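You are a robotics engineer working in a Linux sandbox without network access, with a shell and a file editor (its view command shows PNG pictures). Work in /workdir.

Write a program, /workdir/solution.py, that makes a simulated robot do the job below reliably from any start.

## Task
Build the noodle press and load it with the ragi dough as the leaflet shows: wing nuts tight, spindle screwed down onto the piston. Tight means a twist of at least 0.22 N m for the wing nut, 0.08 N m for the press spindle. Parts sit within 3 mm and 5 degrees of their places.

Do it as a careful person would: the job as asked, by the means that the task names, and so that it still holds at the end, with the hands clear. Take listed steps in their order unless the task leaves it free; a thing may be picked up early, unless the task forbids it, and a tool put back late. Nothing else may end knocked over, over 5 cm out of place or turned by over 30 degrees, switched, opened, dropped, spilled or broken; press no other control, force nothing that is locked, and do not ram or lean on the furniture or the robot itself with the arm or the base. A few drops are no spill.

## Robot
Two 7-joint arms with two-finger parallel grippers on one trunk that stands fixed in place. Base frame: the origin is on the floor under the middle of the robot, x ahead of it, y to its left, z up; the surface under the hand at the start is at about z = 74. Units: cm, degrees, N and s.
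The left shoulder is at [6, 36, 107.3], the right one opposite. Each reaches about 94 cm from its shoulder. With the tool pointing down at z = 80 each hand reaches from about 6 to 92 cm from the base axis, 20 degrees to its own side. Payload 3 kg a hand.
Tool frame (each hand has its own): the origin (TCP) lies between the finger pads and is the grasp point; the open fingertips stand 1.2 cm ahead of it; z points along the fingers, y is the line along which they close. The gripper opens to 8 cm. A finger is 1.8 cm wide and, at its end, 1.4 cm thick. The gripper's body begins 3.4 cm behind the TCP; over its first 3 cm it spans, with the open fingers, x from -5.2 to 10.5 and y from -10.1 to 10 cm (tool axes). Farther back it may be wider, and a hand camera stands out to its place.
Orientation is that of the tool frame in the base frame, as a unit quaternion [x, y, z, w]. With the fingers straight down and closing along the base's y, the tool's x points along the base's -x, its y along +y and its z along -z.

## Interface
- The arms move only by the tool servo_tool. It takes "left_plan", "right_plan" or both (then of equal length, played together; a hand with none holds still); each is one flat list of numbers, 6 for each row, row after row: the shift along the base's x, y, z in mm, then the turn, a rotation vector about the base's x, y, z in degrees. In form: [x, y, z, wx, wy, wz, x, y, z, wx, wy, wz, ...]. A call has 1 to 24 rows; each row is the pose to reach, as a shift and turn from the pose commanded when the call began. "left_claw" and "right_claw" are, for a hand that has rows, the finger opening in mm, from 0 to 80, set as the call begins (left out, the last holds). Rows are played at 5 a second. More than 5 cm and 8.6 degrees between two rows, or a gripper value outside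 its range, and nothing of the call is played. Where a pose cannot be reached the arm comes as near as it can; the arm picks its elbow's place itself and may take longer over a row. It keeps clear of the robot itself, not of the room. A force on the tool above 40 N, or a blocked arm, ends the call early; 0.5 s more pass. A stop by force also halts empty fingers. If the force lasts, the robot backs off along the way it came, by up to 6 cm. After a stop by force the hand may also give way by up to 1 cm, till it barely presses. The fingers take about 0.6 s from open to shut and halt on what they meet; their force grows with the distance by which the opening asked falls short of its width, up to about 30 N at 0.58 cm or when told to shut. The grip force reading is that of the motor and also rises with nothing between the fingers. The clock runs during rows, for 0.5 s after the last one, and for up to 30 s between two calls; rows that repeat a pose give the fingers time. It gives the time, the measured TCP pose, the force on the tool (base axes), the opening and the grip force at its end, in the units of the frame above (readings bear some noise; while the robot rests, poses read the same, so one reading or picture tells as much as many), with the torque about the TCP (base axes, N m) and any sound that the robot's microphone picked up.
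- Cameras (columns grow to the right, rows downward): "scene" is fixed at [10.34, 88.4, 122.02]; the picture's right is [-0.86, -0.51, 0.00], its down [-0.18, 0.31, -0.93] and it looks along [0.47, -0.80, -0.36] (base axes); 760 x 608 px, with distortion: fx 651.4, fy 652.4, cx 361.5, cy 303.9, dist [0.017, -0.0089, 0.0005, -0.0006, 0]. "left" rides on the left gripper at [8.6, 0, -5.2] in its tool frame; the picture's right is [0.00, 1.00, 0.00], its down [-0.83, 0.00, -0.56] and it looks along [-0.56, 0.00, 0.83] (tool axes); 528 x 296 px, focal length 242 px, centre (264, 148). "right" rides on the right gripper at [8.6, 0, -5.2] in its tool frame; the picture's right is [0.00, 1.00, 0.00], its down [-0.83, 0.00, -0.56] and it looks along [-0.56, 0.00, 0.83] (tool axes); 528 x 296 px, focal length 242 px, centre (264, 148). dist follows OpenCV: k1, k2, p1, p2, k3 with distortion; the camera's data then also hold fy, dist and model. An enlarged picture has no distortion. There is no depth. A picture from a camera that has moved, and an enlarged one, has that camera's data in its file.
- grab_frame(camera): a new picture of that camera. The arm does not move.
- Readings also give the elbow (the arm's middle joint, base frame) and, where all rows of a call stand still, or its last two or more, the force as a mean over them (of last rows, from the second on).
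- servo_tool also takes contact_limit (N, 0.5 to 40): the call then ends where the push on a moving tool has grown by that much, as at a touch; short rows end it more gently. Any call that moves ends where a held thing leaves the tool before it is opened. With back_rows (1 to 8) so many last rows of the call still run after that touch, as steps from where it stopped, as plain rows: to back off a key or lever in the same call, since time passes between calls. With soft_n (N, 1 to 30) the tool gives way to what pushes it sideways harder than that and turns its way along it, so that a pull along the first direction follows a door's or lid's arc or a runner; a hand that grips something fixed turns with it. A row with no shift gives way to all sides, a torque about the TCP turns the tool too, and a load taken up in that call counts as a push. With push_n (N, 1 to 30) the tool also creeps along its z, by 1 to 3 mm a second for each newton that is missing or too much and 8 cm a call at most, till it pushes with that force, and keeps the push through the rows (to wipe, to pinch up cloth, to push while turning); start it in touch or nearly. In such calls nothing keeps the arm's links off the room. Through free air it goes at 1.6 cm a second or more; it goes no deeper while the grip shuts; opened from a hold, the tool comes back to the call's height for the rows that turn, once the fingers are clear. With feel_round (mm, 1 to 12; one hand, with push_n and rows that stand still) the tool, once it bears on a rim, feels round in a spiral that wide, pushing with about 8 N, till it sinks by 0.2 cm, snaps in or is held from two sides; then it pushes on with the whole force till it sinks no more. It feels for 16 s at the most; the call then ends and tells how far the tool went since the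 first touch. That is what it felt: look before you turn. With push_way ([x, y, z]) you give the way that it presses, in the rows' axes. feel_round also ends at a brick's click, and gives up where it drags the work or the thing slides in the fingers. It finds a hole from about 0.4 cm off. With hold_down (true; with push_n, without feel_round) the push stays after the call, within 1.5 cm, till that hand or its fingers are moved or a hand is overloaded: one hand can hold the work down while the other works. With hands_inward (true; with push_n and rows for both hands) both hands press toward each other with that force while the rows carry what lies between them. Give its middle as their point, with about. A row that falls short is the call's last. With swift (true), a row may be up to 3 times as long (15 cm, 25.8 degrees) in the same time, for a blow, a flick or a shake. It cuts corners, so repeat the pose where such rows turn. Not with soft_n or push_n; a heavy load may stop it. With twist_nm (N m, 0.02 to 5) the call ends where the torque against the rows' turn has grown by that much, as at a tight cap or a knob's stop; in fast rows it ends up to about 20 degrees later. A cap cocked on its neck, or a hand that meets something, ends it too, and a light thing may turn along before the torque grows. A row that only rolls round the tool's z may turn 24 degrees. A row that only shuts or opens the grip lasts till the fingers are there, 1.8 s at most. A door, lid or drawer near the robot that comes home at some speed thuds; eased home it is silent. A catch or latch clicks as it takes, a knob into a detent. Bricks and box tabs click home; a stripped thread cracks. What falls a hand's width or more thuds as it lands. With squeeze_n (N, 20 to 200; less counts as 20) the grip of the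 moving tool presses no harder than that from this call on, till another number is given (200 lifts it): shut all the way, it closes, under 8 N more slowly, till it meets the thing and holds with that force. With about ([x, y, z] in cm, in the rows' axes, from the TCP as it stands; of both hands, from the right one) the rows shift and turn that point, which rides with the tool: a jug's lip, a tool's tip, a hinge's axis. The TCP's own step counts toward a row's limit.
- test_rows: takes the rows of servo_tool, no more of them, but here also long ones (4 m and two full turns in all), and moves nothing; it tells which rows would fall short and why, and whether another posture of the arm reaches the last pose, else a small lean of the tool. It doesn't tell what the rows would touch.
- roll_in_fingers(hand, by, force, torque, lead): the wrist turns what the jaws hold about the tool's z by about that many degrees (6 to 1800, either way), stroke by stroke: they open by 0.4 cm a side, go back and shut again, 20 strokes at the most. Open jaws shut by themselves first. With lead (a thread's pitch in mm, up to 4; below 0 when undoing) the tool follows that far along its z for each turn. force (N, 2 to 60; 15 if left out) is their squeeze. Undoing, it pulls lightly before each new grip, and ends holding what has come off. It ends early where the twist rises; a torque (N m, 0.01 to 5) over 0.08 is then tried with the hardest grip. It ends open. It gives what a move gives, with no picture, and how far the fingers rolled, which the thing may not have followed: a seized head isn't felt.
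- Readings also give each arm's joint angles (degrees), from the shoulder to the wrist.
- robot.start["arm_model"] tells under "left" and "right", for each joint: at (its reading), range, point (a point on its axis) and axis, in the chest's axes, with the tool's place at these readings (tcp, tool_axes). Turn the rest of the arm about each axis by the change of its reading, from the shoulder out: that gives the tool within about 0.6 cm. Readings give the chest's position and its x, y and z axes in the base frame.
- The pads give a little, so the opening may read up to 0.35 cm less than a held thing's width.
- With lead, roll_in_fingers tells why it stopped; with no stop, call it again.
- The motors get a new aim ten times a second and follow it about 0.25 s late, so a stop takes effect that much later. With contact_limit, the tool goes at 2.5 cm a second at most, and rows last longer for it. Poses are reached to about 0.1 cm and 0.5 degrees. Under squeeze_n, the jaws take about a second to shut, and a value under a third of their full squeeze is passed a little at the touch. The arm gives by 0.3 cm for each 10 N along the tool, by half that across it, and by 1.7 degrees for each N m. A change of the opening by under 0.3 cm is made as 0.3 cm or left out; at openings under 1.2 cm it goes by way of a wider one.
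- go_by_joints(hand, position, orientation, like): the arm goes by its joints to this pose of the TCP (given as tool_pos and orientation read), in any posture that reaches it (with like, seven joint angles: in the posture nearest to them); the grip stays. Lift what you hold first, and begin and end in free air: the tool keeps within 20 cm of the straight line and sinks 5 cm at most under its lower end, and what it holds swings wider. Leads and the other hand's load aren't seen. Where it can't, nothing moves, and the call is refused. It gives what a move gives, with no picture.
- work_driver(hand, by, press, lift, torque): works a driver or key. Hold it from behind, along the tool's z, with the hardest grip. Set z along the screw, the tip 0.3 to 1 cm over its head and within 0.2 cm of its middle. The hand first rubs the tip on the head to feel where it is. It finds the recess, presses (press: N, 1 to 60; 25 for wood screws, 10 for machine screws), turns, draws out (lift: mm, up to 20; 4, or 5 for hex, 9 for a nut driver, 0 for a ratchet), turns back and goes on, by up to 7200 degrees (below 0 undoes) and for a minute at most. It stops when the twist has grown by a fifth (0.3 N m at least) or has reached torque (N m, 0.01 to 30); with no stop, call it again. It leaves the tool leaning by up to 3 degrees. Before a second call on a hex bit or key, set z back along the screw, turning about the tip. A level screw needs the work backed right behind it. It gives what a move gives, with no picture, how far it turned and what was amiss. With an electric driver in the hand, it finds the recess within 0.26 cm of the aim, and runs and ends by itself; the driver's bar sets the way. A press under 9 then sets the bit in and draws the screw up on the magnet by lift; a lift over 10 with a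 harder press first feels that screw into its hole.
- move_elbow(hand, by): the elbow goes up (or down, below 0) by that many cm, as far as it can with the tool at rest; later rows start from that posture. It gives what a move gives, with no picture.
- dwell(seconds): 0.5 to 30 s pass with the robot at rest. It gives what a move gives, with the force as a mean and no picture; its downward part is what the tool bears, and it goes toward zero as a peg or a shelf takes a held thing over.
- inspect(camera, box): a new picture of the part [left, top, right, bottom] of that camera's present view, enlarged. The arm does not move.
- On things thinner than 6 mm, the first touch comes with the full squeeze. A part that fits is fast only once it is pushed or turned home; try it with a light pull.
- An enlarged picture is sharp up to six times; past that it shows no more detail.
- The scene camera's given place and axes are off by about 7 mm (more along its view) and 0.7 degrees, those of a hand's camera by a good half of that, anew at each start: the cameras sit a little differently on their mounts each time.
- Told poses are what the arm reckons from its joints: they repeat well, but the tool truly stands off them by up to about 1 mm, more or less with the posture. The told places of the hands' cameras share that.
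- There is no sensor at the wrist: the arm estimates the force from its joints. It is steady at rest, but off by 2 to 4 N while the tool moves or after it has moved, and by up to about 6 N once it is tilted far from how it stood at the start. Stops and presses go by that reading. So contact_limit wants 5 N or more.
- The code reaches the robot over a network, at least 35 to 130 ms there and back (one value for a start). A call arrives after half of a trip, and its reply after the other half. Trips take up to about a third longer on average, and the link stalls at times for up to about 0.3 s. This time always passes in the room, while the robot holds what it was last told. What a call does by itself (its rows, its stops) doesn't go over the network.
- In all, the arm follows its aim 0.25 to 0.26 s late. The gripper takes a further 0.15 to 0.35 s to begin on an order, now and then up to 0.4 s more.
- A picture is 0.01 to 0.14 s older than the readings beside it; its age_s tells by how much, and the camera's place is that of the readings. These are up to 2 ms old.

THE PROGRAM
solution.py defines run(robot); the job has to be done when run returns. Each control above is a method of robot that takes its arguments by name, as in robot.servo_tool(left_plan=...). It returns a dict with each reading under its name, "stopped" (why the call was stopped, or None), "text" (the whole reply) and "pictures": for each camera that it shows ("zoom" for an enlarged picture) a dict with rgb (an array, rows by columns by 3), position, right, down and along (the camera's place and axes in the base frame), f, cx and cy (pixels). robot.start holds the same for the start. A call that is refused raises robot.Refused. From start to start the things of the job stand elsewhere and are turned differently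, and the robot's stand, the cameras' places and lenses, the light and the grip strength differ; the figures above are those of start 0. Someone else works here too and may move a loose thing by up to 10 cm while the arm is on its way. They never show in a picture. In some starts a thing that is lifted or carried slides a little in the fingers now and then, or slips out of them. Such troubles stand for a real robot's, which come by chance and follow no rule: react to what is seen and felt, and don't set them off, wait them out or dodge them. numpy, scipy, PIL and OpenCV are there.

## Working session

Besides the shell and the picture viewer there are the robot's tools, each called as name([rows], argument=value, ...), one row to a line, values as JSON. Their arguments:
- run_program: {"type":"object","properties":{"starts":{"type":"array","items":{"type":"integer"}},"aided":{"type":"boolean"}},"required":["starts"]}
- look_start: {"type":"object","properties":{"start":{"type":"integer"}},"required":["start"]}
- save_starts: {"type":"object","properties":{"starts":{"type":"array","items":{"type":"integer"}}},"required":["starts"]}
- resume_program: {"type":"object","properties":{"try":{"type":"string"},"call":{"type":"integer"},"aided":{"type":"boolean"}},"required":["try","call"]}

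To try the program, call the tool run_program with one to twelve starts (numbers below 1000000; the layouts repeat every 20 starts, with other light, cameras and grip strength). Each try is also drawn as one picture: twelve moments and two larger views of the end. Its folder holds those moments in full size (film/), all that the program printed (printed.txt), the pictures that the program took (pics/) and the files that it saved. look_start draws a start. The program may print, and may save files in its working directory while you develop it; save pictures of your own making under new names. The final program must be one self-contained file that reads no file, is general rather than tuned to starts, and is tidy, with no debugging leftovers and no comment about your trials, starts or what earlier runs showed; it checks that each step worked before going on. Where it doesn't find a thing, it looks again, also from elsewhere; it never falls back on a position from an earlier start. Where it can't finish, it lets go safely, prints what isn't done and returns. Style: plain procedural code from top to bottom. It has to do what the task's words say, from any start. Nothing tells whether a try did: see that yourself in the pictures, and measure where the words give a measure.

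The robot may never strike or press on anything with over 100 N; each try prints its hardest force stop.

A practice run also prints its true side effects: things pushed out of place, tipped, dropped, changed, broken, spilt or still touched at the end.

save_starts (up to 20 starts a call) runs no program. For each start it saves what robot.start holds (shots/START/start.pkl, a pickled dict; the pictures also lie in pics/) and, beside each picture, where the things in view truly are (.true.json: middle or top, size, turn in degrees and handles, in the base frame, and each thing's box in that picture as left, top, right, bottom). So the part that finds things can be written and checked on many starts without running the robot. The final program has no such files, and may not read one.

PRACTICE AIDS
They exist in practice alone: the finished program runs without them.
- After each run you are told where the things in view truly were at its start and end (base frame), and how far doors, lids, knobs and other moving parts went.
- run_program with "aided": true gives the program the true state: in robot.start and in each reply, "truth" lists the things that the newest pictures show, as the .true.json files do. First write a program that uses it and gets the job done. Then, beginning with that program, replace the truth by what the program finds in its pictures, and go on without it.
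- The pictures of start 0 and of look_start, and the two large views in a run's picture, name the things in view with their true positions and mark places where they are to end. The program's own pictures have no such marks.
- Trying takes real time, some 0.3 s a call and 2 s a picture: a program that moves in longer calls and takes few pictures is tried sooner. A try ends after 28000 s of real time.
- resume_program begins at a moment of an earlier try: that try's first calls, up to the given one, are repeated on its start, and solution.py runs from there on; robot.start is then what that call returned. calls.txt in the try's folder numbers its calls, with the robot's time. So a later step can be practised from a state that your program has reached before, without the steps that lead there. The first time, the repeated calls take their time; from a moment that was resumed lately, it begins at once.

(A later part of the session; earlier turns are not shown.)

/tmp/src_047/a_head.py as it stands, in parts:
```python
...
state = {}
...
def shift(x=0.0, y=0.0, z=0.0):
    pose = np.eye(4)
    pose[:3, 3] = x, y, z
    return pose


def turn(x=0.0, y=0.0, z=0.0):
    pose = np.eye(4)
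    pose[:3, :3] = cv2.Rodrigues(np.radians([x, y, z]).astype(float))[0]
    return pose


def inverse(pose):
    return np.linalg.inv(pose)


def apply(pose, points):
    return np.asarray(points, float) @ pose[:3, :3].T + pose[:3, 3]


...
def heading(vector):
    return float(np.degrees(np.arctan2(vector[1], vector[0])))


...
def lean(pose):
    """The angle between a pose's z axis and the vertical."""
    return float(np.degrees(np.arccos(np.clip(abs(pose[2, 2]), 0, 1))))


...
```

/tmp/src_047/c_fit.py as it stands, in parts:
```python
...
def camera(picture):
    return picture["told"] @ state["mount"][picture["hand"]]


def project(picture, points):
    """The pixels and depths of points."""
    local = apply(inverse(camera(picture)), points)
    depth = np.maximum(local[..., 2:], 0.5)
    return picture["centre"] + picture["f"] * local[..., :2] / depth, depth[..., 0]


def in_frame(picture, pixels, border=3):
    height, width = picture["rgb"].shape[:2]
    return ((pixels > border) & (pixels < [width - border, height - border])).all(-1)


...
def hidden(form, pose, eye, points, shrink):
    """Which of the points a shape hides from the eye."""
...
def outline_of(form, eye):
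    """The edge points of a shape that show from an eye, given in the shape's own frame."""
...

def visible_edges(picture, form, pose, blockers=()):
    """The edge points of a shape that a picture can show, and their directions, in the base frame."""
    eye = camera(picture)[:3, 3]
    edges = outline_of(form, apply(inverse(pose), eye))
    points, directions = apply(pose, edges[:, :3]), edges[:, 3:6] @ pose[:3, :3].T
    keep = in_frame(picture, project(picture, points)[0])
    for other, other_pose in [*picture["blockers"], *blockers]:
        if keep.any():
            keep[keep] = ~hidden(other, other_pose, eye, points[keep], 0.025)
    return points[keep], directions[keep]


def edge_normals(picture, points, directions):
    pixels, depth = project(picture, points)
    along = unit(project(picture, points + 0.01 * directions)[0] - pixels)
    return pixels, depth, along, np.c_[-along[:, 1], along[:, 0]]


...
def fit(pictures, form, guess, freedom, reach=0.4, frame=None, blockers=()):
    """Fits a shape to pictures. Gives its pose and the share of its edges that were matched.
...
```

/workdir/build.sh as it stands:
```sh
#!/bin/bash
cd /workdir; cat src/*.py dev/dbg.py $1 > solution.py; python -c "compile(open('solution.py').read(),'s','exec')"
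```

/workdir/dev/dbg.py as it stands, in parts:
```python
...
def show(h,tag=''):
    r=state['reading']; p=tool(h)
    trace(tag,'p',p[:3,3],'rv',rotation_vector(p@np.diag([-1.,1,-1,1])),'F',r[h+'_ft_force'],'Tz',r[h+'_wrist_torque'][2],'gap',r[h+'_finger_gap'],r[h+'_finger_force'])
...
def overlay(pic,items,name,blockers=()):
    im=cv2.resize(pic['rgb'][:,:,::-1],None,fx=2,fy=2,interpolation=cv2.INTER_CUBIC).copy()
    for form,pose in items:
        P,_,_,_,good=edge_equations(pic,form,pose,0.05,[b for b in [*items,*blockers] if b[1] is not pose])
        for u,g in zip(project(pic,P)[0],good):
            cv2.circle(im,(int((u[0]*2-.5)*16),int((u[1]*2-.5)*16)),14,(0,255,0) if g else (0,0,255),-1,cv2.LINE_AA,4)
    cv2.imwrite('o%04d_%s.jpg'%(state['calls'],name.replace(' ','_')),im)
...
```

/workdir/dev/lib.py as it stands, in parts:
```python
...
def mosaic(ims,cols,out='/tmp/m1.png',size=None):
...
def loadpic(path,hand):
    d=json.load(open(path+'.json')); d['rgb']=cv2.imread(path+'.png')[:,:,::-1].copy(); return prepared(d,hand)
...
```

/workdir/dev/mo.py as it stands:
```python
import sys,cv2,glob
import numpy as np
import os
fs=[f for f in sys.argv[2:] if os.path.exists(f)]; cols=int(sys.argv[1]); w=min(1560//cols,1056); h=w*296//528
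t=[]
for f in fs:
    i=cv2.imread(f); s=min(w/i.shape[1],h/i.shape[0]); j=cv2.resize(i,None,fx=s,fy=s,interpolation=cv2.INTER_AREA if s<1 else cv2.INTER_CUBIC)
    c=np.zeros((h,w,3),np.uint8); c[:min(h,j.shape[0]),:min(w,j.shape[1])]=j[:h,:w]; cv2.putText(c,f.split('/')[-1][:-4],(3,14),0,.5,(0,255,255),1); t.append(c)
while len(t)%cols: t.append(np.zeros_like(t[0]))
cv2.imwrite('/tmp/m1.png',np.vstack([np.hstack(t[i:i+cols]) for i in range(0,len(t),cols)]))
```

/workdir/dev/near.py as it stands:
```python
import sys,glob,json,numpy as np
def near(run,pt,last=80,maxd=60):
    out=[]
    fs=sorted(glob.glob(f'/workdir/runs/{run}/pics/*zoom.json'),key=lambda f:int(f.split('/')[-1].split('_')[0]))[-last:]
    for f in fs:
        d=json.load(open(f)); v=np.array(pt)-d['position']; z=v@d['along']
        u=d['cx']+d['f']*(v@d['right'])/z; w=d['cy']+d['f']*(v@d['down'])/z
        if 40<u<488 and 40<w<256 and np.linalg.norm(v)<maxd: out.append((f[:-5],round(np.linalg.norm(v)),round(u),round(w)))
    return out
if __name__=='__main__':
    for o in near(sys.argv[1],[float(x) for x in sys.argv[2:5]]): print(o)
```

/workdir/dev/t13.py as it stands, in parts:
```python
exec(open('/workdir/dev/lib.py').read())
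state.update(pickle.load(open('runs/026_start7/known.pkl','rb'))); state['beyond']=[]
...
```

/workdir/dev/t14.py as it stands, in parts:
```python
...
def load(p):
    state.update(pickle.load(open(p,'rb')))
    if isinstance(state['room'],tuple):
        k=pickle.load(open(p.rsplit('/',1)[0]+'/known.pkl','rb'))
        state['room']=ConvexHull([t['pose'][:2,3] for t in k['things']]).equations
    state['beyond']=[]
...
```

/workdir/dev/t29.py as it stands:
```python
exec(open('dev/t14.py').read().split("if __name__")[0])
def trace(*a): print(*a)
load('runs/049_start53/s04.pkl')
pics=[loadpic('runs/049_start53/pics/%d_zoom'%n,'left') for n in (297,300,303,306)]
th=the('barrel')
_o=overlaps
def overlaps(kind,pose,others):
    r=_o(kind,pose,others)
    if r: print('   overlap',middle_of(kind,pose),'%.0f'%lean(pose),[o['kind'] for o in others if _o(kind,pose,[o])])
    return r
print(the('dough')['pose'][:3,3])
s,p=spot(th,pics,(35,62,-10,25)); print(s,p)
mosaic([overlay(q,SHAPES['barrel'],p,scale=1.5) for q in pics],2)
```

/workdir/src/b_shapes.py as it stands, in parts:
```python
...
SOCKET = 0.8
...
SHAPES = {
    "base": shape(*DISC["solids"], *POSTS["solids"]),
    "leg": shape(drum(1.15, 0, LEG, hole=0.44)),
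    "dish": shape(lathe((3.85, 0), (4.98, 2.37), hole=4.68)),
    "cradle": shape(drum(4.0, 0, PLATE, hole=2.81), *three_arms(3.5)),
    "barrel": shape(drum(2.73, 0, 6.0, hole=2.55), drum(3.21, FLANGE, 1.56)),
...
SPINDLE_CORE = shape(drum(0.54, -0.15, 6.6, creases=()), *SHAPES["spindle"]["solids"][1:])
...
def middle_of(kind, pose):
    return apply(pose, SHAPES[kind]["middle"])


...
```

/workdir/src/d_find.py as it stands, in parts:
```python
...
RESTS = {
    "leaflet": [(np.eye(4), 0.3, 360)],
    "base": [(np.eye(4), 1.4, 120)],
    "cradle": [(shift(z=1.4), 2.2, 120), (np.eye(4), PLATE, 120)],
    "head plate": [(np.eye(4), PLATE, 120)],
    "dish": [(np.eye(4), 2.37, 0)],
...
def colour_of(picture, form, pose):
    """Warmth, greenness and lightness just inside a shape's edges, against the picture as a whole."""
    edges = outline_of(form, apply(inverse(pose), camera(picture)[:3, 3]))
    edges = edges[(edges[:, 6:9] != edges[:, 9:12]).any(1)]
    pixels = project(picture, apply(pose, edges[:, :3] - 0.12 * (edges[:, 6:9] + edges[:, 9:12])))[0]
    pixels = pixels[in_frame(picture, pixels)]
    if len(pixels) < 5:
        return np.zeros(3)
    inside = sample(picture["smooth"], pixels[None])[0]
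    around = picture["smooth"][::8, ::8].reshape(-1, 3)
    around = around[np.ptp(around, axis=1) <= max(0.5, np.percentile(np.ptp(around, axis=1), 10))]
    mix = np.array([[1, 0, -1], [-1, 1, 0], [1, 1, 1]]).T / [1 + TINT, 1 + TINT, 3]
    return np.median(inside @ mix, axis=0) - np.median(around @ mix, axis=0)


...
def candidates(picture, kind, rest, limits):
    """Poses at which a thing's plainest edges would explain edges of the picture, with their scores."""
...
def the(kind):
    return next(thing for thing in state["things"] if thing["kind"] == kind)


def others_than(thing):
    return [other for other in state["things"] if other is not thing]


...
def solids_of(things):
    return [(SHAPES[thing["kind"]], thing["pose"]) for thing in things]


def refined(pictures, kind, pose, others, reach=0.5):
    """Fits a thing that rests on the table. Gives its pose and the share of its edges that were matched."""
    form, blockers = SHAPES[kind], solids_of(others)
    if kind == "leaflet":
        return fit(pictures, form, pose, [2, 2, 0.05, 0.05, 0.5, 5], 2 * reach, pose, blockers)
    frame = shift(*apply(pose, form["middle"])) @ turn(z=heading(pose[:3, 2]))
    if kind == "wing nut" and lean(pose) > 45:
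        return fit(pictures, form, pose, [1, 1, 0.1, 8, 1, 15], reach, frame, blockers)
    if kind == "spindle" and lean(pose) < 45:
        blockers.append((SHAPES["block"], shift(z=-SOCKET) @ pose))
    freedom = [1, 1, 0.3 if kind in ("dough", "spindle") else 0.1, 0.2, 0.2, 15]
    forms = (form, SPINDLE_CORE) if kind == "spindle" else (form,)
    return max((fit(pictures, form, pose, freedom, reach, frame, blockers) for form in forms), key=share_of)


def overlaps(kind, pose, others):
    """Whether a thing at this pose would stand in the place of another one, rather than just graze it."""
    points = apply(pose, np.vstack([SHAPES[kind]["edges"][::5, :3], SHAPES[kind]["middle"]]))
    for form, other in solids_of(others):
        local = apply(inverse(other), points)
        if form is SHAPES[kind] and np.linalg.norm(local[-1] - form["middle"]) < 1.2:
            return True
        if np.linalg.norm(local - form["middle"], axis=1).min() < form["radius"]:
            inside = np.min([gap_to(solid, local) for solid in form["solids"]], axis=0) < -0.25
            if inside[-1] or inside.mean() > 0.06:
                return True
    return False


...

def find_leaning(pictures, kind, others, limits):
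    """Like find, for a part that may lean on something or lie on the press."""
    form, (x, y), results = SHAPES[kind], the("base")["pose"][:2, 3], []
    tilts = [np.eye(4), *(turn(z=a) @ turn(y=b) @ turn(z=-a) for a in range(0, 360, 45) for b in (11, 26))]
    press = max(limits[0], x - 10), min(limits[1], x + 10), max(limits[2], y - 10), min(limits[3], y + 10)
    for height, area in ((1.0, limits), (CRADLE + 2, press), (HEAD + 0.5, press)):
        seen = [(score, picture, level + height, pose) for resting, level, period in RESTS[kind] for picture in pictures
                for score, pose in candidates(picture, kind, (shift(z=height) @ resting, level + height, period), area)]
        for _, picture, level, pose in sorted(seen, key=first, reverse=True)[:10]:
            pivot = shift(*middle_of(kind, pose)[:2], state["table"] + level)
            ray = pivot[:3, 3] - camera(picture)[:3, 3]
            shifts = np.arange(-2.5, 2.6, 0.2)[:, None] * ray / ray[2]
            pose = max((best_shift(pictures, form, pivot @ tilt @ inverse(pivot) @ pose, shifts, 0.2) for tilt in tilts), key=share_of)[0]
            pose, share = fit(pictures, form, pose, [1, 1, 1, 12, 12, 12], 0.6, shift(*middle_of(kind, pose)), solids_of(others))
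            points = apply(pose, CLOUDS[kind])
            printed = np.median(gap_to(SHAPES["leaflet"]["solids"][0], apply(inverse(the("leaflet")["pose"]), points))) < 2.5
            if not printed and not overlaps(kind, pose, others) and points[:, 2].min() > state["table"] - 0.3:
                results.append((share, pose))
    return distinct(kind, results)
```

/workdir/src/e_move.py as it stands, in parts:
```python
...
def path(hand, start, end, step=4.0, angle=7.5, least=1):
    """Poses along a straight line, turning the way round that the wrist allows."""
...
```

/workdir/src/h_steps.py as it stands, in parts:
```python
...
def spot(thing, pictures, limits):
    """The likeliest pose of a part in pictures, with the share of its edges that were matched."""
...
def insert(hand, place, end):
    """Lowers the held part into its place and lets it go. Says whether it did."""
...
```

```bash
cd /workdir && python - <<'E'
import sys; sys.path.insert(0,'/workdir/dev'); from sub import *
sub('d_find.py','''            if not printed and not overlaps(kind, pose, others) and points''','''            firm = [other for other in others if share < 0.6 or "place" in other or other["kind"] == kind]
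            if not printed and not overlaps(kind, pose, firm) and points''')
E
python dev/t29.py | grep -v overlap
```

```text
[46.142  0.905 74.504]
spot find barrel [47.956  5.035 76.993] lean 0 0.39
spot find_leaning barrel [47.595  4.387 77.436] lean 3 0.41
spot find_leaning barrel [53.435 15.326 89.011] lean 74 0.29
spot find_leaning barrel [56.722 13.066 89.709] lean 76 0.17
0.4110258199581298 [[ 1.    -0.018 -0.026 47.673]
 [ 0.019  0.999  0.039  4.271]
 [ 0.025 -0.039  0.999 74.44 ]
 [ 0.     0.     0.     1.   ]]
```

View /tmp/m1.png

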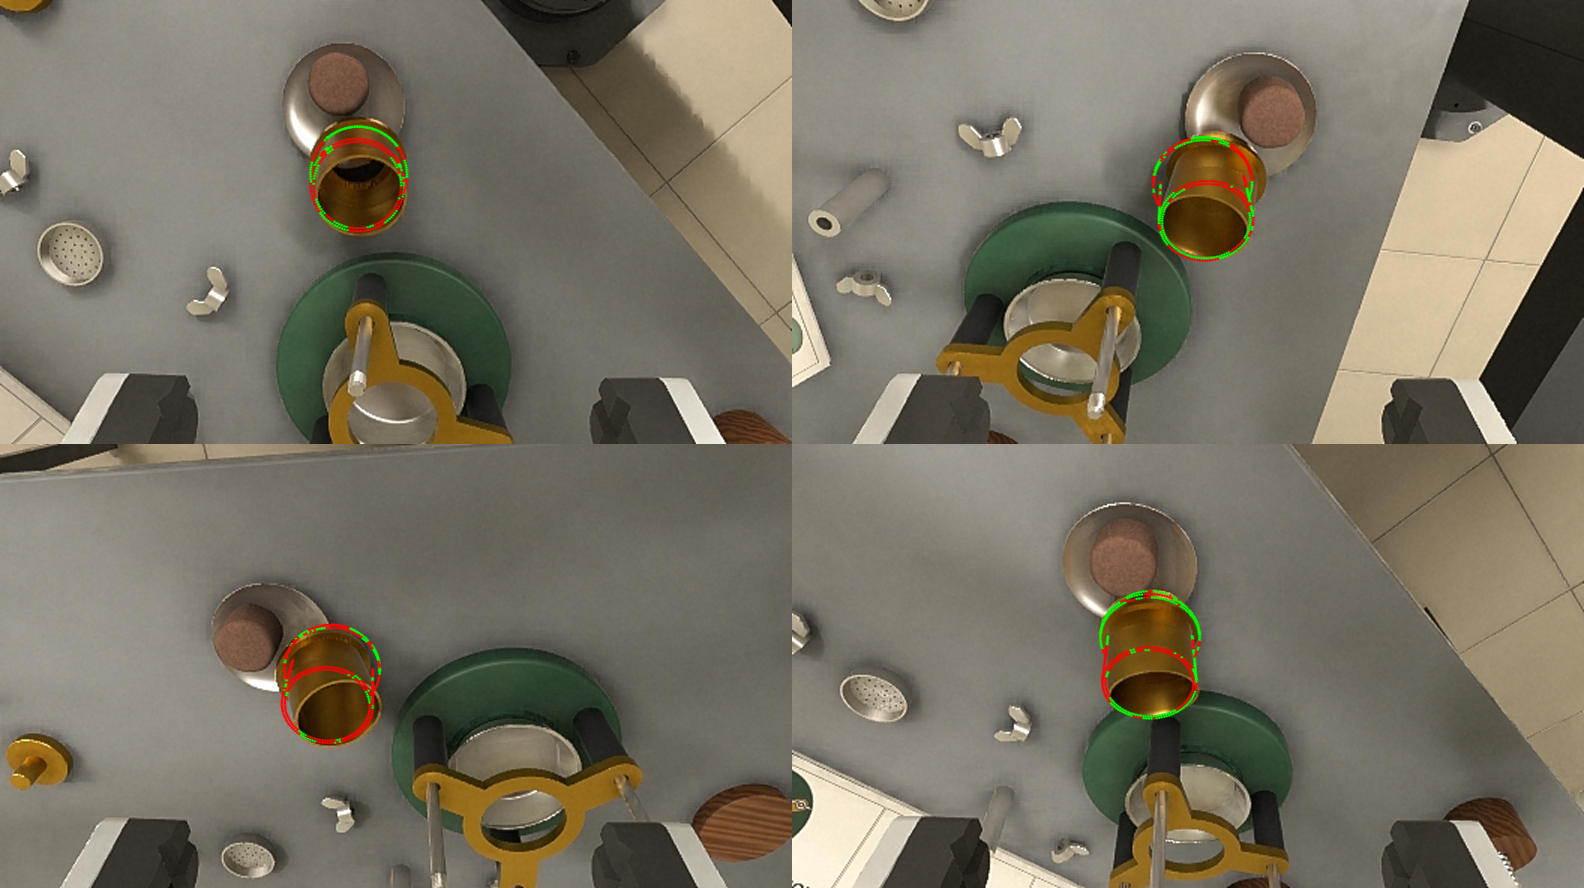

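```bash
cd /workdir && python - <<'E'
import sys; sys.path.insert(0,'/workdir/dev'); from sub import *
sub('d_find.py','''            pose, share = fit(pictures, form, pose, [1, 1, 1, 12, 12, 12], 0.6, shift(*middle_of(kind, pose)), solids_of(others))
''','''            for reach in (0.9, 0.6, 0.4):
                pose, share = fit(pictures, form, pose, [1, 1, 1, 12, 12, 12], reach, shift(*middle_of(kind, pose)), solids_of(others))
''')
E
time python dev/t29.py | grep -v overlap
```

```text
[46.142  0.905 74.504]
spot find barrel [47.956  5.035 76.993] lean 0 0.39
spot find_leaning barrel [47.64   4.445 77.296] lean 7 0.48
spot find_leaning barrel [54.675 12.068 89.44 ] lean 71 0.31
spot find_leaning barrel [56.37  16.174 83.631] lean 19 0.26
0.47847222222222224 [[ 0.986 -0.167 -0.015 47.686]
 [ 0.167  0.979  0.12   4.086]
 [-0.005 -0.12   0.993 74.318]
 [ 0.     0.     0.     1.   ]]
real	0m15.358s
user	0m15.617s
sys	0m0.091s
```

```bash
cd /workdir && cat > dev/t30.py <<'E'
exec(open('dev/t14.py').read().split("if __name__")[0])
def trace(*a): print(*a)
load('runs/049_start53/s04.pkl')
pics=[loadpic('runs/049_start53/pics/%d_zoom'%n,'left') for n in (297,300,303,306)]
th=the('barrel'); form=SHAPES['barrel']
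for a in range(0,360,45):
    pose=shift(47.6,4.3,77.5)@turn(z=a)@turn(y=20)@shift(z=-3)
    out=[]
    for reach in (0.9,0.6,0.4):
        pose,share=fit(pics,form,pose,[1,1,1,12,12,12],reach,shift(*middle_of('barrel',pose)),solids_of(others_than(th))); out.append('%.2f/%.0f'%(share,lean(pose)))
    print(a,out,middle_of('barrel',pose),heading(pose[:3,2]))
for p in pics:
  for resting,level,period in RESTS['barrel']:
    for s,pose in candidates(p,'barrel',(shift(z=1)@resting,level+1,period),(35,62,-10,25))[:4]: print(period,'%.2f'%s,middle_of('barrel',pose))
E
python dev/t30.py
```

```text
0 ['0.34/19', '0.34/19', '0.33/19'] [47.594  4.304 77.533] 8.209300983110458
45 ['0.57/20', '0.58/19', '0.57/19'] [47.384  4.287 77.753] 61.52518189811803
90 ['0.52/19', '0.57/19', '0.57/20'] [47.379  4.283 77.757] 61.58682258416907
135 ['0.34/20', '0.38/19', '0.45/18'] [47.746  4.238 77.487] 109.23875857970847
180 ['0.30/18', '0.31/18', '0.32/19'] [47.683  4.509 77.526] -162.40269781621666
225 ['0.32/23', '0.33/24', '0.33/24'] [47.72   4.394 77.828] -138.13373980461103
270 ['0.28/18', '0.31/17', '0.31/16'] [47.698  4.479 77.52 ] -98.54338150954366
315 ['0.27/17', '0.28/17', '0.25/17'] [47.688  4.211 77.467] -55.849025114767954
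0 0.69 [47.6  5.  78. ]
360 0.72 [46.76  3.92 78.  ]
0 0.55 [47.6    4.063 78.   ]
360 0.70 [47.12   4.338 78.   ]
360 0.51 [56.96  21.618 78.   ]
0 0.64 [47.6   5.12 78.  ]
360 0.66 [47.96  4.64 78.  ]
0 0.58 [47.    4.16 78.  ]
360 0.74 [47.84  4.64 78.  ]
```

```bash
cd /workdir && python - <<'E'
import sys; sys.path.insert(0,'/workdir/dev'); from sub import *
sub('d_find.py','''            for reach in (0.9, 0.6, 0.4):
                pose, share = fit(pictures, form, pose, [1, 1, 1, 12, 12, 12], reach, shift(*middle_of(kind, pose)), solids_of(others))
''','''            pose, share = fit_freely(pictures, kind, pose, others, tilts[:1])
            if share > 0.35:
                pose, share = fit_freely(pictures, kind, pose, others, tilts)
''')
sub('d_find.py','''def find_leaning(''','''def fit_freely(pictures, kind, pose, others, tilts):
    """The best fit of a part that may lie any way, starting from a pose with each of these tilts."""
    middle = shift(*middle_of(kind, pose))
    return max((fit(pictures, SHAPES[kind], middle @ tilt @ inverse(middle) @ pose, [1, 1, 1, 12, 12, 12], 0.6, middle,
                    solids_of(others)) for tilt in tilts), key=share_of)


def find_leaning(''')
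sub('d_find.py','''if share < 0.6 or "place" in other''','''if share < 0.55 or "place" in other''')
E
time python dev/t29.py | grep -v overlap; cat dev/x21.py; cat dev/x20.py
```

```text
[46.142  0.905 74.504]
spot find barrel [47.956  5.035 76.993] lean 0 0.39
spot find_leaning barrel [47.477  4.321 77.57 ] lean 15 0.58
spot find_leaning barrel [53.435 15.326 89.011] lean 74 0.29
spot find_leaning barrel [56.722 13.066 89.709] lean 76 0.17
0.5791223404255319 [[ 0.991 -0.059  0.122 47.111]
 [ 0.029  0.972  0.235  3.616]
 [-0.132 -0.229  0.964 74.677]
 [ 0.     0.     0.     1.   ]]
_line_up=line_up
def line_up(hand,place,end):
    kind=state['held']['kind']
    if DROPS.get(kind):
        x,y,h,tilt=DROPS[kind].pop(0)
        p=pointing_down((x,y,74+h),heading(aim(hand)[:3,1])-90,tilt)
        if abs(wrist_turn(hand,p))>120 or tilt: p=pointing_down((x,y,74+h),heading(p[:3,3]-SHOULDERS[hand])+(0 if tilt>=0 else 0),tilt)
        travel(hand,p,load=apply(state["grip"], CLOUDS[kind]))
        set_fingers(hand,min(8,gap(hand)+2)); command('dwell',seconds=1)
        trace('DROP',kind,x,y,h,tilt)
        still_held(hand)
        return None
    return _line_up(hand,place,end)
def run(robot):
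    restore(robot,PKL); state['reading']={**state['reading'],**robot.start}; state['aim']={}; state['beyond']=[]
    for n in NS:
        ok=install(*STEPS[n])
        trace('RESULT',STEPS[n][0],ok)
        if not ok: break
PKL='/workdir/runs/047_start30/s04.pkl'; NS=[5,6,7,8]
DROPS={'barrel':[(48,4,9,55)],'die':[(48,2,17,0),(50,-8,17,0)],'dough':[(48,2,17,0),(50,-10,7,50)],'piston':[(48,2,17,0),(50,-10,8,60)]}
def run(robot):
    restore(robot,PKL); state['reading']={**state['reading'],**robot.start}; state['aim']={}; state['beyond']=[]
    for t in state['things']: t.setdefault('missed',[])
    ok=install(*STEPS[N])
    trace('RESULT',ok)
PKL='/workdir/runs/041_start6/s14.pkl'; N=15
real	0m17.088s
user	0m17.422s
sys	0m0.054s
```

```bash
cd /workdir && python - <<'E'
import re
s=open('dev/x21.py').read()
s=s[:s.index("PKL=")]+"PKL='/workdir/runs/047_start30/s15.pkl'; NS=[16]\nDROPS={'spindle':[(48,2,11,8)]}\n"
open('dev/x21.py','w').write(s)
E
./build.sh dev/x21.py; python - <<'E'
exec(open('/workdir/dev/t14.py').read().split("if __name__")[0])
load('/workdir/runs/047_start30/s15.pkl')
for t in state['things']:
    if t['kind'] in('base','block','pad','saucer','leaflet'): print(t['kind'],t['pose'][:3,3])
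E
```

```text
base [61.205  4.882 74.158]
leaflet [76.568 12.239 74.093]
pad [63.52  24.228 74.   ]
block [48.364 32.766 74.   ]
saucer [ 43.92  -20.477  74.   ]
```

resume_program(try="047_start30", call=938, aided=true)

```text
start 30: the program ran to its end; ended at 3376 s after 1326 calls; force stops 0; side effects: none; picture: runs/050_start30/film.png
truly, at the start (base frame, cm): press base middle [61.1, 4.9, 82.0], turned -90.0 degrees; steel noodle dish middle [42.3, 16.1, 75.2], turned 77.0 degrees; barrel cradle middle [65.2, 24.0, 75.8], turned -98.0 degrees; head plate middle [65.6, 43.1, 75.0], turned -21.0 degrees; press barrel middle [64.7, -21.0, 77.0], turned 64.0 degrees; noodle die middle [47.4, -5.0, 74.6], turned 99.0 degrees; ragi dough middle [44.0, -20.4, 75.9], turned -93.0 degrees; brass piston middle [53.2, -16.7, 75.6], turned -126.0 degrees; black press leg middle [70.1, -12.7, 76.7], turned 179.0 degrees; steel press sleeve middle [73.4, 6.5, 77.1], turned 31.0 degrees; black press leg middle [55.7, -10.6, 76.7], turned 175.0 degrees; steel press sleeve middle [64.4, -13.9, 77.1], turned 137.0 degrees; black press leg middle [45.7, 2.2, 76.7], turned -86.0 degrees; steel press sleeve middle [51.8, -28.4, 77.1], turned 138.0 degrees; wing nut middle [78.9, -26.8, 74.9], turned -58.0 degrees; wing nut middle [58.1, -33.8, 74.9], turned 60.0 degrees
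truly, at the end (base frame, cm): press base middle [61.1, 4.9, 82.0], turned -90.0 degrees; steel noodle dish middle [61.1, 4.8, 77.0], turned 106.0 degrees; barrel cradle middle [62.8, 4.9, 81.7], turned -90.0 degrees; head plate middle [62.8, 4.9, 89.3], turned -90.0 degrees; press barrel middle [61.0, 4.8, 83.9], turned 80.0 degrees; noodle die middle [61.1, 4.9, 81.8], turned 96.0 degrees; brass piston middle [61.0, 4.8, 86.1], turned -113.0 degrees; black press leg middle [57.7, 10.8, 78.5], turned -162.0 degrees; steel press sleeve middle [57.7, -1.0, 85.2], turned 29.0 degrees; black press leg middle [57.7, -1.0, 78.5], turned 175.0 degrees; steel press sleeve middle [57.8, 10.7, 85.2], turned 163.0 degrees; black press leg middle [67.9, 4.8, 78.5], turned -66.0 degrees; steel press sleeve middle [68.0, 4.9, 85.2], turned 164.0 degrees; wing nut middle [57.7, 10.8, 90.1], turned -35.0 degrees; wing nut middle [67.9, 4.8, 90.1], turned 159.0 degrees; wing nut middle [57.7, -1.0, 90.2], turned -38.0 degrees
```

```bash
cd /workdir && cut -c1-190 runs/050_start30/trace.txt | grep -v "^\[[0-9 ]*\] way" | head -120
```

```text
[947 1389] sight spindle  -0.09  -0.08  -0.06 rv [ 0.    0.   -0.35] 0.85
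[949 1392] sight spindle  -0.06  -0.01  -0.06 rv [-0.    0.   -0.11] 0.87
[951 1396] gripped p [48.46 32.73 82.84] rv [  0.24   0.   -49.69] F [-0.2, 1.4, 3.0] Tz 0.06 gap 1.89 30.1
[952 1396] held spindle   0.00  -0.03  -0.01 rv [ 0.6  -0.27 -0.23] 0.66 gap 1.89 no truth
[954 1397] held spindle   0.01  -0.00   0.03 rv [-0.53  0.13  0.09] 0.81 gap 1.89 no truth
[958 1406] DROP spindle 48 2 11 8
[972 1423] spot find spindle [46.51 -1.01 75.01] lean 88 0.65
[972 1423] spot find spindle [49.33 -7.11 74.96] lean 88 0.44
[972 1423] spot find spindle [46.6  -1.94 78.91] lean 0 0.11
[972 1423] spot find_leaning spindle [46.61 -1.02 75.6 ] lean 81 0.61
[972 1423] spot find_leaning spindle [53.82  9.81 91.74] lean 2 0.33
[972 1423] spot find_leaning spindle [62.11  8.6  85.03] lean 18 0.31
[972 1423] LOOKED spindle True near [47.61  2.33 75.02] est [46.51 -1.01 75.01] 88 []
[972 1423] relay spindle right cost 1.51 lean 90 tool 37>35 width 1.4 [46.91 -1.84 75.68] [44.14 -5.11 75.62]
[981 1453] sight spindle   0.02  -0.06  -0.10 rv [ 0.01 -0.34 -0.01] 0.70
[983 1455] sight spindle  -0.00  -0.07  -0.02 rv [ 0.   -0.08 -0.  ] 0.78
[985 1459] gripped p [46.87 -1.75 75.69] rv [-37.11  23.73 110.37] F [-1.1, 0.5, 1.4] Tz -0.15 gap 1.33 29.9
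[986 1459] held spindle   0.00   0.03   0.09 rv [-0.24  0.1   0.02] 0.86 gap 1.33 no truth
[988 1460] held spindle   0.00  -0.04   0.03 rv [-0.71  0.02 -0.33] 0.86 gap 1.33 no truth
[992 1468] held spindle   0.01   0.03   0.10 rv [0.42 1.59 0.14] 0.83 gap 1.33 no truth
[994 1471] STOP stopped in row 5 (right hand): the force on the tool changed by as much as was asked; the commanded 
[994 1471] put 0.08 p [44.2  -5.18 75.78] rv [  7.73  33.16 -23.67] F [0.5, -0.2, 2.6] Tz 0.13 gap 1.33 29.6
[996 1474] relay spindle right cost -0.53 lean 0 tool 37>53 width 1.4 [43.77 -4.92 75.68] [47.79 32.36 80.28]
[1002 1482] sight spindle  -0.26   0.08  -0.20 rv [ 0.  -0.1 -0. ] 0.70
[1014 1500] spot find spindle [45.03 -5.63 75.01] lean 88 0.54
[1014 1500] spot find spindle [38.96 -2.82 75.04] lean 88 0.42
[1014 1500] spot find spindle [39.56 -3.86 78.66] lean 0 0.11
[1014 1500] spot find_leaning spindle [44.98 -5.65 75.54] lean 82 0.56
[1014 1500] spot find_leaning spindle [38.95 -2.84 75.39] lean 84 0.46
[1014 1500] spot find_leaning spindle [56.95  1.2  86.97] lean 68 0.27
[1070 1566] spot find spindle [45.04 -5.67 74.64] lean 88 0.55
[1070 1566] spot find spindle [40.09 -7.88 78.84] lean 0 0.21
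[1070 1566] spot find spindle [41.08 -3.45 78.81] lean 0 0.21
[1084 1593] spot find spindle [44.77 -5.74 74.86] lean 88 0.32
[1084 1593] spot find spindle [38.95 -2.77 75.  ] lean 88 0.39
[1084 1593] spot find spindle [42.25 -3.64 78.92] lean 0 0.12
[1084 1593] spot find_leaning spindle [44.94 -5.69 75.04] lean 87 0.54
[1084 1593] spot find_leaning spindle [56.35  6.1  91.55] lean 26 0.34
[1084 1593] spot find_leaning spindle [60.36  7.53 86.81] lean 84 0.32
[1096 1622] spot find spindle [61.38 16.47 79.01] lean 0 0.12
[1096 1622] spot find spindle [74.03 17.59 74.9 ] lean 88 0.11
[1096 1622] spot find spindle [58.28 -4.75 79.21] lean 0 0.10
[1096 1622] spot find_leaning spindle [76.74  2.46 77.91] lean 24 0.25
[1096 1622] spot find_leaning spindle [57.47  1.36 85.86] lean 11 0.25
[1096 1622] spot find_leaning spindle [54.15  7.41 91.13] lean 9 0.24
[1156 1697] spot find spindle [44.99 -5.67 74.82] lean 88 0.58
[1156 1697] spot find spindle [38.95 -2.81 74.87] lean 88 0.42
[1156 1697] spot find spindle [76.56  7.11 74.86] lean 88 0.38
[1170 1724] spot find spindle [44.93 -5.68 74.89] lean 88 0.57
[1170 1724] spot find spindle [42.23 -3.72 79.  ] lean 0 0.14
[1170 1724] spot find_leaning spindle [44.99 -5.55 75.09] lean 87 0.54
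[1170 1724] spot find_leaning spindle [38.87 -2.87 75.33] lean 88 0.48
[1170 1724] spot find_leaning spindle [57.64  4.71 82.67] lean 89 0.25
[1230 1802] spot find spindle [45.   -5.7  74.91] lean 88 0.56
[1230 1802] spot find spindle [76.88  6.14 74.81] lean 88 0.46
[1230 1802] spot find spindle [41.1  -5.28 78.86] lean 0 0.21
[1244 1828] spot find spindle [44.98 -5.65 74.96] lean 88 0.64
[1244 1828] spot find spindle [42.24 -3.7  78.96] lean 0 0.11
[1244 1828] spot find_leaning spindle [44.98 -5.58 74.99] lean 86 0.54
[1244 1828] spot find_leaning spindle [56.44  1.   92.32] lean 28 0.27
[1244 1828] spot find_leaning spindle [55.04  3.55 92.16] lean 10 0.25
[1244 1828] LOOKED spindle True near [48.74 -7.22 74.95] est [44.98 -5.65 74.96] 88 []
[1244 1828] relay spindle right cost -0.52 lean 0 tool 37>51 width 1.4 [43.83 -5.1  75.68] [47.81 32.38 80.3 ]
[1253 1859] sight spindle  -0.26  -0.05  -0.05 rv [0.01 0.91 0.03] 0.61
[1265 1877] spot find spindle [45.03 -5.62 74.92] lean 88 0.46
[1265 1877] spot find spindle [38.99 -2.77 74.92] lean 88 0.43
[1265 1877] spot find spindle [39.41 -3.3  78.72] lean 0 0.08
[1265 1877] spot find_leaning spindle [53.8   8.92 88.84] lean 87 0.62
[1265 1877] spot find_leaning spindle [38.96 -2.82 75.38] lean 84 0.47
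[1265 1877] spot find_leaning spindle [55.05  6.24 81.39] lean 89 0.27
[1265 1877] LOOKED spindle True near [48.78 -7.44 74.81] est [53.8   8.92 88.84] 87 []
[1265 1877] relay spindle left cost -0.19 lean 0 tool 13>80 width 1.4 [54.87  9.4  89.08] [48.63 32.89 80.15]
[1274 1905] sight spindle   0.69  -0.12   0.53 rv [-0.9  -3.44  0.19] 0.13
[1286 1923] spot find spindle [44.9  -5.67 74.93] lean 88 0.31
[1286 1923] spot find spindle [39.83 -3.16 78.83] lean 0 0.17
[1286 1923] spot find_leaning spindle [45.01 -5.72 74.94] lean 87 0.48
[1286 1923] spot find_leaning spindle [63.29  9.35 85.89] lean 11 0.34
[1286 1923] spot find_leaning spindle [59.4  -0.23 79.63] lean 31 0.24
[1346 2001] spot find spindle [45.03 -5.68 74.7 ] lean 88 0.48
[1346 2001] spot find spindle [41.27 -3.62 78.2 ] lean 0 0.31
[1346 2001] spot find spindle [40.15 -7.61 79.18] lean 0 0.17
[1360 2027] spot find spindle [44.81 -5.71 74.85] lean 88 0.25
[1360 2027] spot find spindle [38.95 -2.79 74.99] lean 88 0.40
[1360 2027] spot find spindle [42.3  -3.54 79.06] lean 0 0.13
[1360 2027] spot find_leaning spindle [44.99 -5.6  75.07] lean 87 0.45
[1360 2027] spot find_leaning spindle [38.89 -2.87 75.34] lean 87 0.48
[1360 2027] spot find_leaning spindle [59.38  4.91 87.51] lean 84 0.35
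[1372 2059] spot find spindle [72.99  3.59 79.09] lean 0 0.15
[1372 2059] spot find spindle [73.87 17.3  75.25] lean 88 0.14
[1372 2059] spot find spindle [61.36 16.46 78.96] lean 0 0.13
[1372 2059] spot find_leaning spindle [74.76  3.22 78.06] lean 28 0.26
[1372 2059] spot find_leaning spindle [57.91  6.88 87.82] lean 26 0.25
[1372 2059] spot find_leaning spindle [51.1  -0.25 95.13] lean 1 0.24
[1432 2135] spot find spindle [45.   -5.65 74.86] lean 88 0.49
[1432 2135] spot find spindle [41.25 -1.6  78.79] lean 0 0.19
[1432 2135] spot find spindle [41.23 -5.93 78.72] lean 0 0.16
[1446 2163] spot find spindle [44.79 -5.7  74.88] lean 88 0.25
[1446 2163] spot find spindle [38.92 -2.79 75.04] lean 88 0.40
[1446 2163] spot find spindle [42.2  -3.75 78.93] lean 0 0.13
[1446 2163] spot find_leaning spindle [44.98 -5.56 75.08] lean 87 0.42
[1446 2163] spot find_leaning spindle [38.87 -2.87 75.3 ] lean 88 0.47
[1446 2163] spot find_leaning spindle [56.29  6.18 91.73] lean 26 0.35
[1506 2242] spot find spindle [45.01 -5.67 74.85] lean 88 0.49
[1506 2242] spot find spindle [76.74  6.19 75.03] lean 88 0.47
[1506 2242] spot find spindle [41.12 -1.39 78.84] lean 0 0.20
[1520 2269] spot find spindle [44.95 -5.65 74.92] lean 88 0.49
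[1520 2269] spot find spindle [38.74 -3.19 75.01] lean 88 0.29
[1520 2269] spot find spindle [42.21 -3.76 78.85] lean 0 0.11
[1520 2269] spot find_leaning spindle [44.98 -5.59 75.03] lean 86 0.44
[1520 2269] spot find_leaning spindle [54.82  4.07 91.4 ] lean 12 0.28
[1520 2269] spot find_leaning spindle [58.61  3.73 89.  ] lean 60 0.23
[1520 2269] LOOKED spindle True near [49.98  7.2  89.07] est [44.95 -5.65 74.92] 88 []
[1520 2269] relay spindle right cost -0.52 lean 0 tool 37>51 width 1.4 [43.78 -5.12 75.68] [48.19 32.08 80.31]
[1529 2301] sight spindle  -0.22   0.28  -0.17 rv [-0.    1.17  0.04] 0.60
[1541 2319] spot find spindle [45.03 -5.64 74.84] lean 88 0.33
[1541 2319] spot find spindle [38.96 -2.8  74.94] lean 88 0.42
[1541 2319] spot find spindle [39.55 -3.65 78.81] lean 0 0.08
[1541 2319] spot find_leaning spindle [45.   -5.64 75.29] lean 85 0.55
[1541 2319] spot find_leaning spindle [38.94 -2.83 75.35] lean 84 0.48
[1541 2319] spot find_leaning spindle [56.27  5.88 81.43] lean 79 0.32
```

View /workdir/runs/050_start30/film.png

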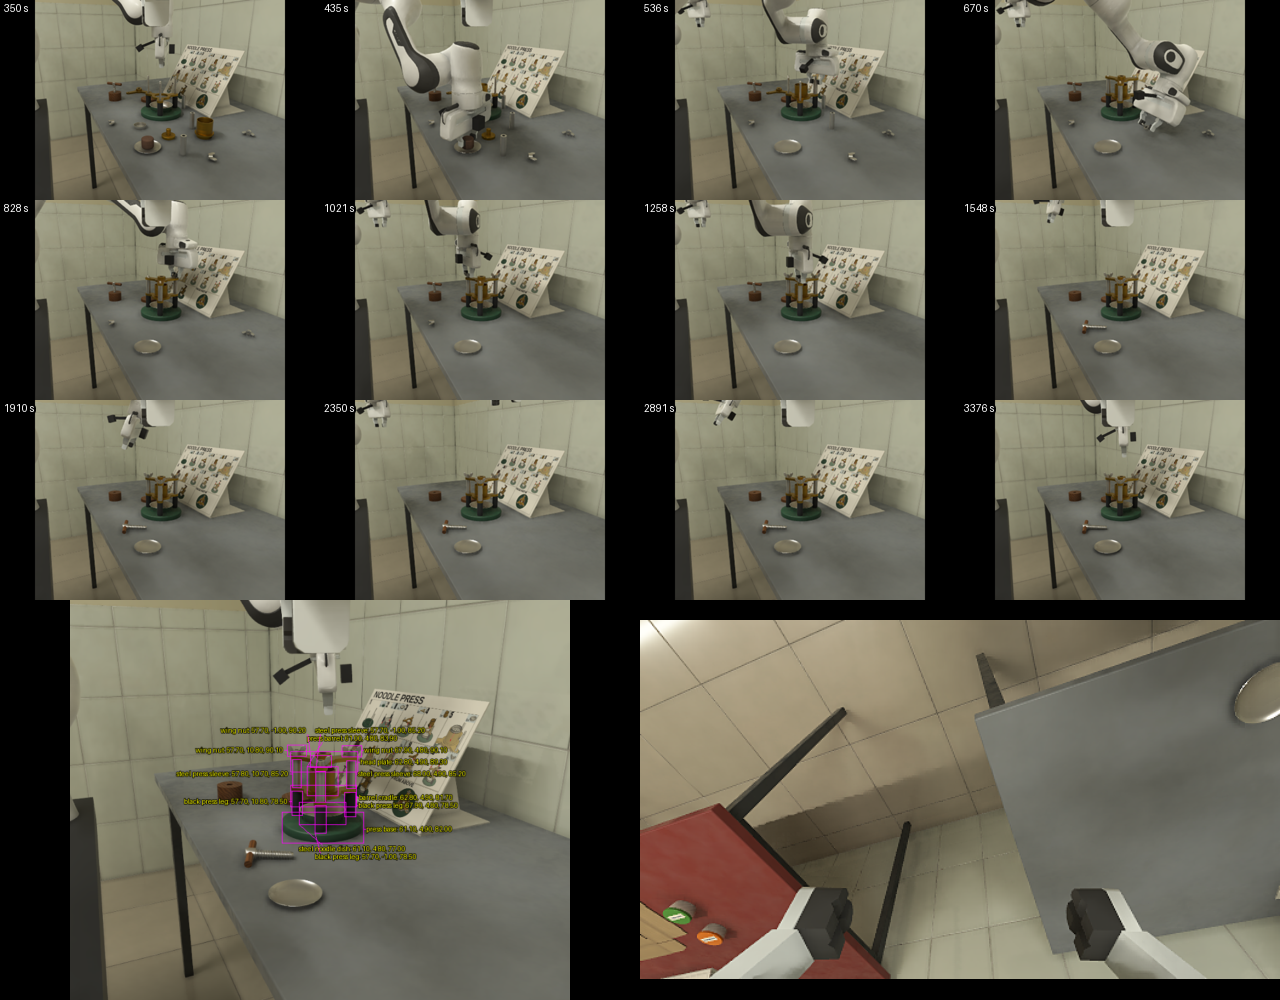

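```bash
cd /workdir && python dev/mo.py 2 runs/050_start30/o0981* runs/050_start30/o0992* runs/050_start30/o1002* runs/050_start30/o1253*; python dev/near.py 050_start30 45 -5.6 75 | head -30 | tr '\n' ' ' | sed 's#/workdir/runs/050_start30/pics/##g'
```

```text
('2105_zoom', 41, 303, 234) ('2109_zoom', 43, 226, 224) ('2112_zoom', 40, 355, 172) ('2115_zoom', 44, 300, 214) ('2125_zoom', 47, 207, 114) ('2189_zoom', 40, 94, 64) ('2195_zoom', 45, 109, 206) ('2198_zoom', 37, 75, 79) ('2208_zoom', 50, 81, 115) ('2226_zoom', 48, 372, 114) ('2264_zoom', 36, 247, 113) ('2267_zoom', 36, 282, 123) ('2270_zoom', 37, 222, 141) ('2273_zoom', 35, 246, 124) ('2283_zoom', 47, 331, 114) 
```

View /tmp/m1.png

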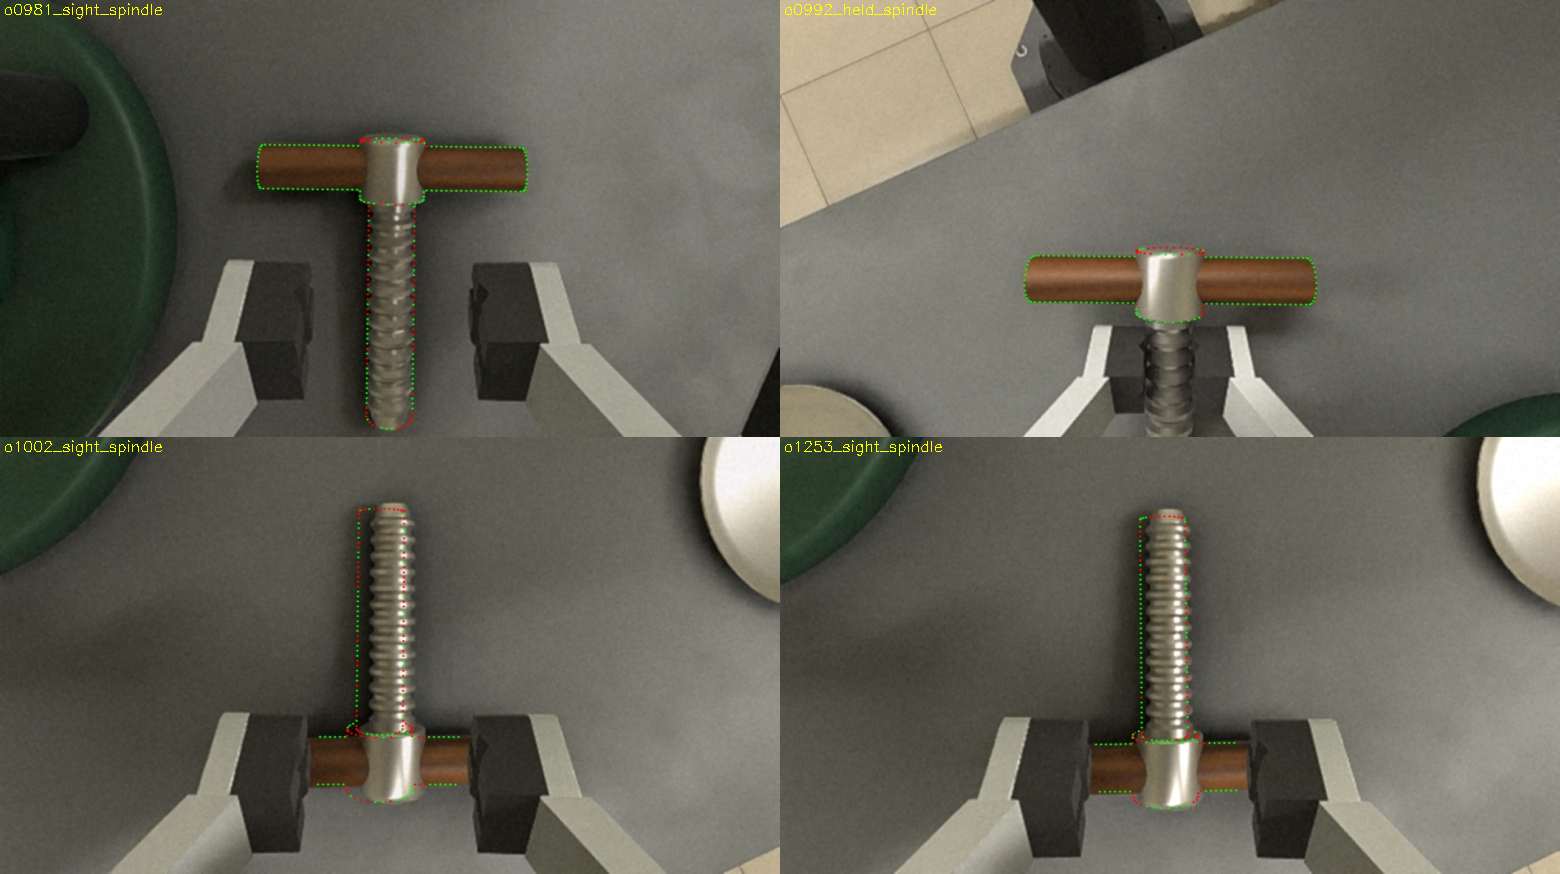

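```bash
cd /workdir && python - <<'E'
import sys; sys.path.insert(0,'/workdir/dev'); from sub import *
cut('c_fit.py','def visible_edges(','def edge_normals(','''def in_view(picture, points, blockers=()):
    """Which of the points a picture can show."""
    keep = in_frame(picture, project(picture, points)[0])
    for form, pose in [*picture["blockers"], *blockers]:
        if keep.any():
            keep[keep] = ~hidden(form, pose, camera(picture)[:3, 3], points[keep], 0.025)
    return keep


def visible_edges(picture, form, pose, blockers=()):
    """The edge points of a shape that a picture can show, and their directions, in the base frame."""
    edges = outline_of(form, apply(inverse(pose), camera(picture)[:3, 3]))
    points, directions = apply(pose, edges[:, :3]), edges[:, 3:6] @ pose[:3, :3].T
    keep = in_view(picture, points, blockers)
    return points[keep], directions[keep]


''')
sub('d_find.py','''    pixels = project(picture, apply(pose, edges[:, :3] - 0.12 * (edges[:, 6:9] + edges[:, 9:12])))[0]
    pixels = pixels[in_frame(picture, pixels)]
''','''    points = apply(pose, edges[:, :3] - 0.12 * (edges[:, 6:9] + edges[:, 9:12]))
    pixels = project(picture, points[in_view(picture, points)])[0]
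''')
cut('d_find.py','''    if kind == "wing nut" and lean(pose) > 45:''','def overlaps(','''    freedom = [1, 1, 0.3 if kind in ("dough", "spindle") else 0.1, 0.2, 0.2, 15]
    if kind in ("wing nut", "spindle") and lean(pose) > 45:
        freedom = [1, 1, 0.1, 8, 1, 15]
    elif kind == "spindle":
        blockers.append((SHAPES["block"], shift(z=-SOCKET) @ pose))
    forms = (form, SPINDLE_CORE) if kind == "spindle" else (form,)
    return max((fit(pictures, form, pose, freedom, reach, frame, blockers) for form in forms), key=share_of)


''')
E
sed -n '/^def refined/,/^def overlaps/p' src/d_find.py; grep -n "def edge_normals" src/c_fit.py
cat > dev/t25.py <<'E'
exec(open('dev/t14.py').read().split("if __name__")[0])
def trace(*a): print(*a)
load('runs/047_start30/s15.pkl')
pics=[loadpic('runs/050_start30/pics/%d_zoom'%n,'right') for n in (2264,2267,2270,2273)]
th=the('spindle'); th['missed']=[]
s,p=spot(th,pics,(30,60,-22,10)); print(s,p)
mosaic([overlay(q,SPINDLE_CORE,p,scale=3)[200:700,450:1200] for q in pics],2)
E
python dev/t25.py
```

```text
def refined(pictures, kind, pose, others, reach=0.5):
    """Fits a thing that rests on the table. Gives its pose and the share of its edges that were matched."""
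    form, blockers = SHAPES[kind], solids_of(others)
    if kind == "leaflet":
        return fit(pictures, form, pose, [2, 2, 0.05, 0.05, 0.5, 5], 2 * reach, pose, blockers)
    frame = shift(*apply(pose, form["middle"])) @ turn(z=heading(pose[:3, 2]))
    freedom = [1, 1, 0.3 if kind in ("dough", "spindle") else 0.1, 0.2, 0.2, 15]
    if kind in ("wing nut", "spindle") and lean(pose) > 45:
        freedom = [1, 1, 0.1, 8, 1, 15]
    elif kind == "spindle":
        blockers.append((SHAPES["block"], shift(z=-SOCKET) @ pose))
    forms = (form, SPINDLE_CORE) if kind == "spindle" else (form,)
    return max((fit(pictures, form, pose, freedom, reach, frame, blockers) for form in forms), key=share_of)


def overlaps(kind, pose, others):
82:def edge_normals(picture, points, directions):
spot find spindle [45.211 -5.737 74.882] lean 88 0.43
spot find spindle [42.089 -3.532 78.924] lean 0 0.15
spot find_leaning spindle [45.293 -5.168 75.196] lean 88 0.48
spot find_leaning spindle [38.945 -2.426 75.189] lean 89 0.32
spot find_leaning spindle [55.87   8.835 87.249] lean 25 0.28
0.4825964252116651 [[-0.367  0.039 -0.929 49.196]
 [-0.93  -0.016  0.367 -6.71 ]
 [-0.     0.999  0.042 75.018]
 [ 0.     0.     0.     1.   ]]
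```

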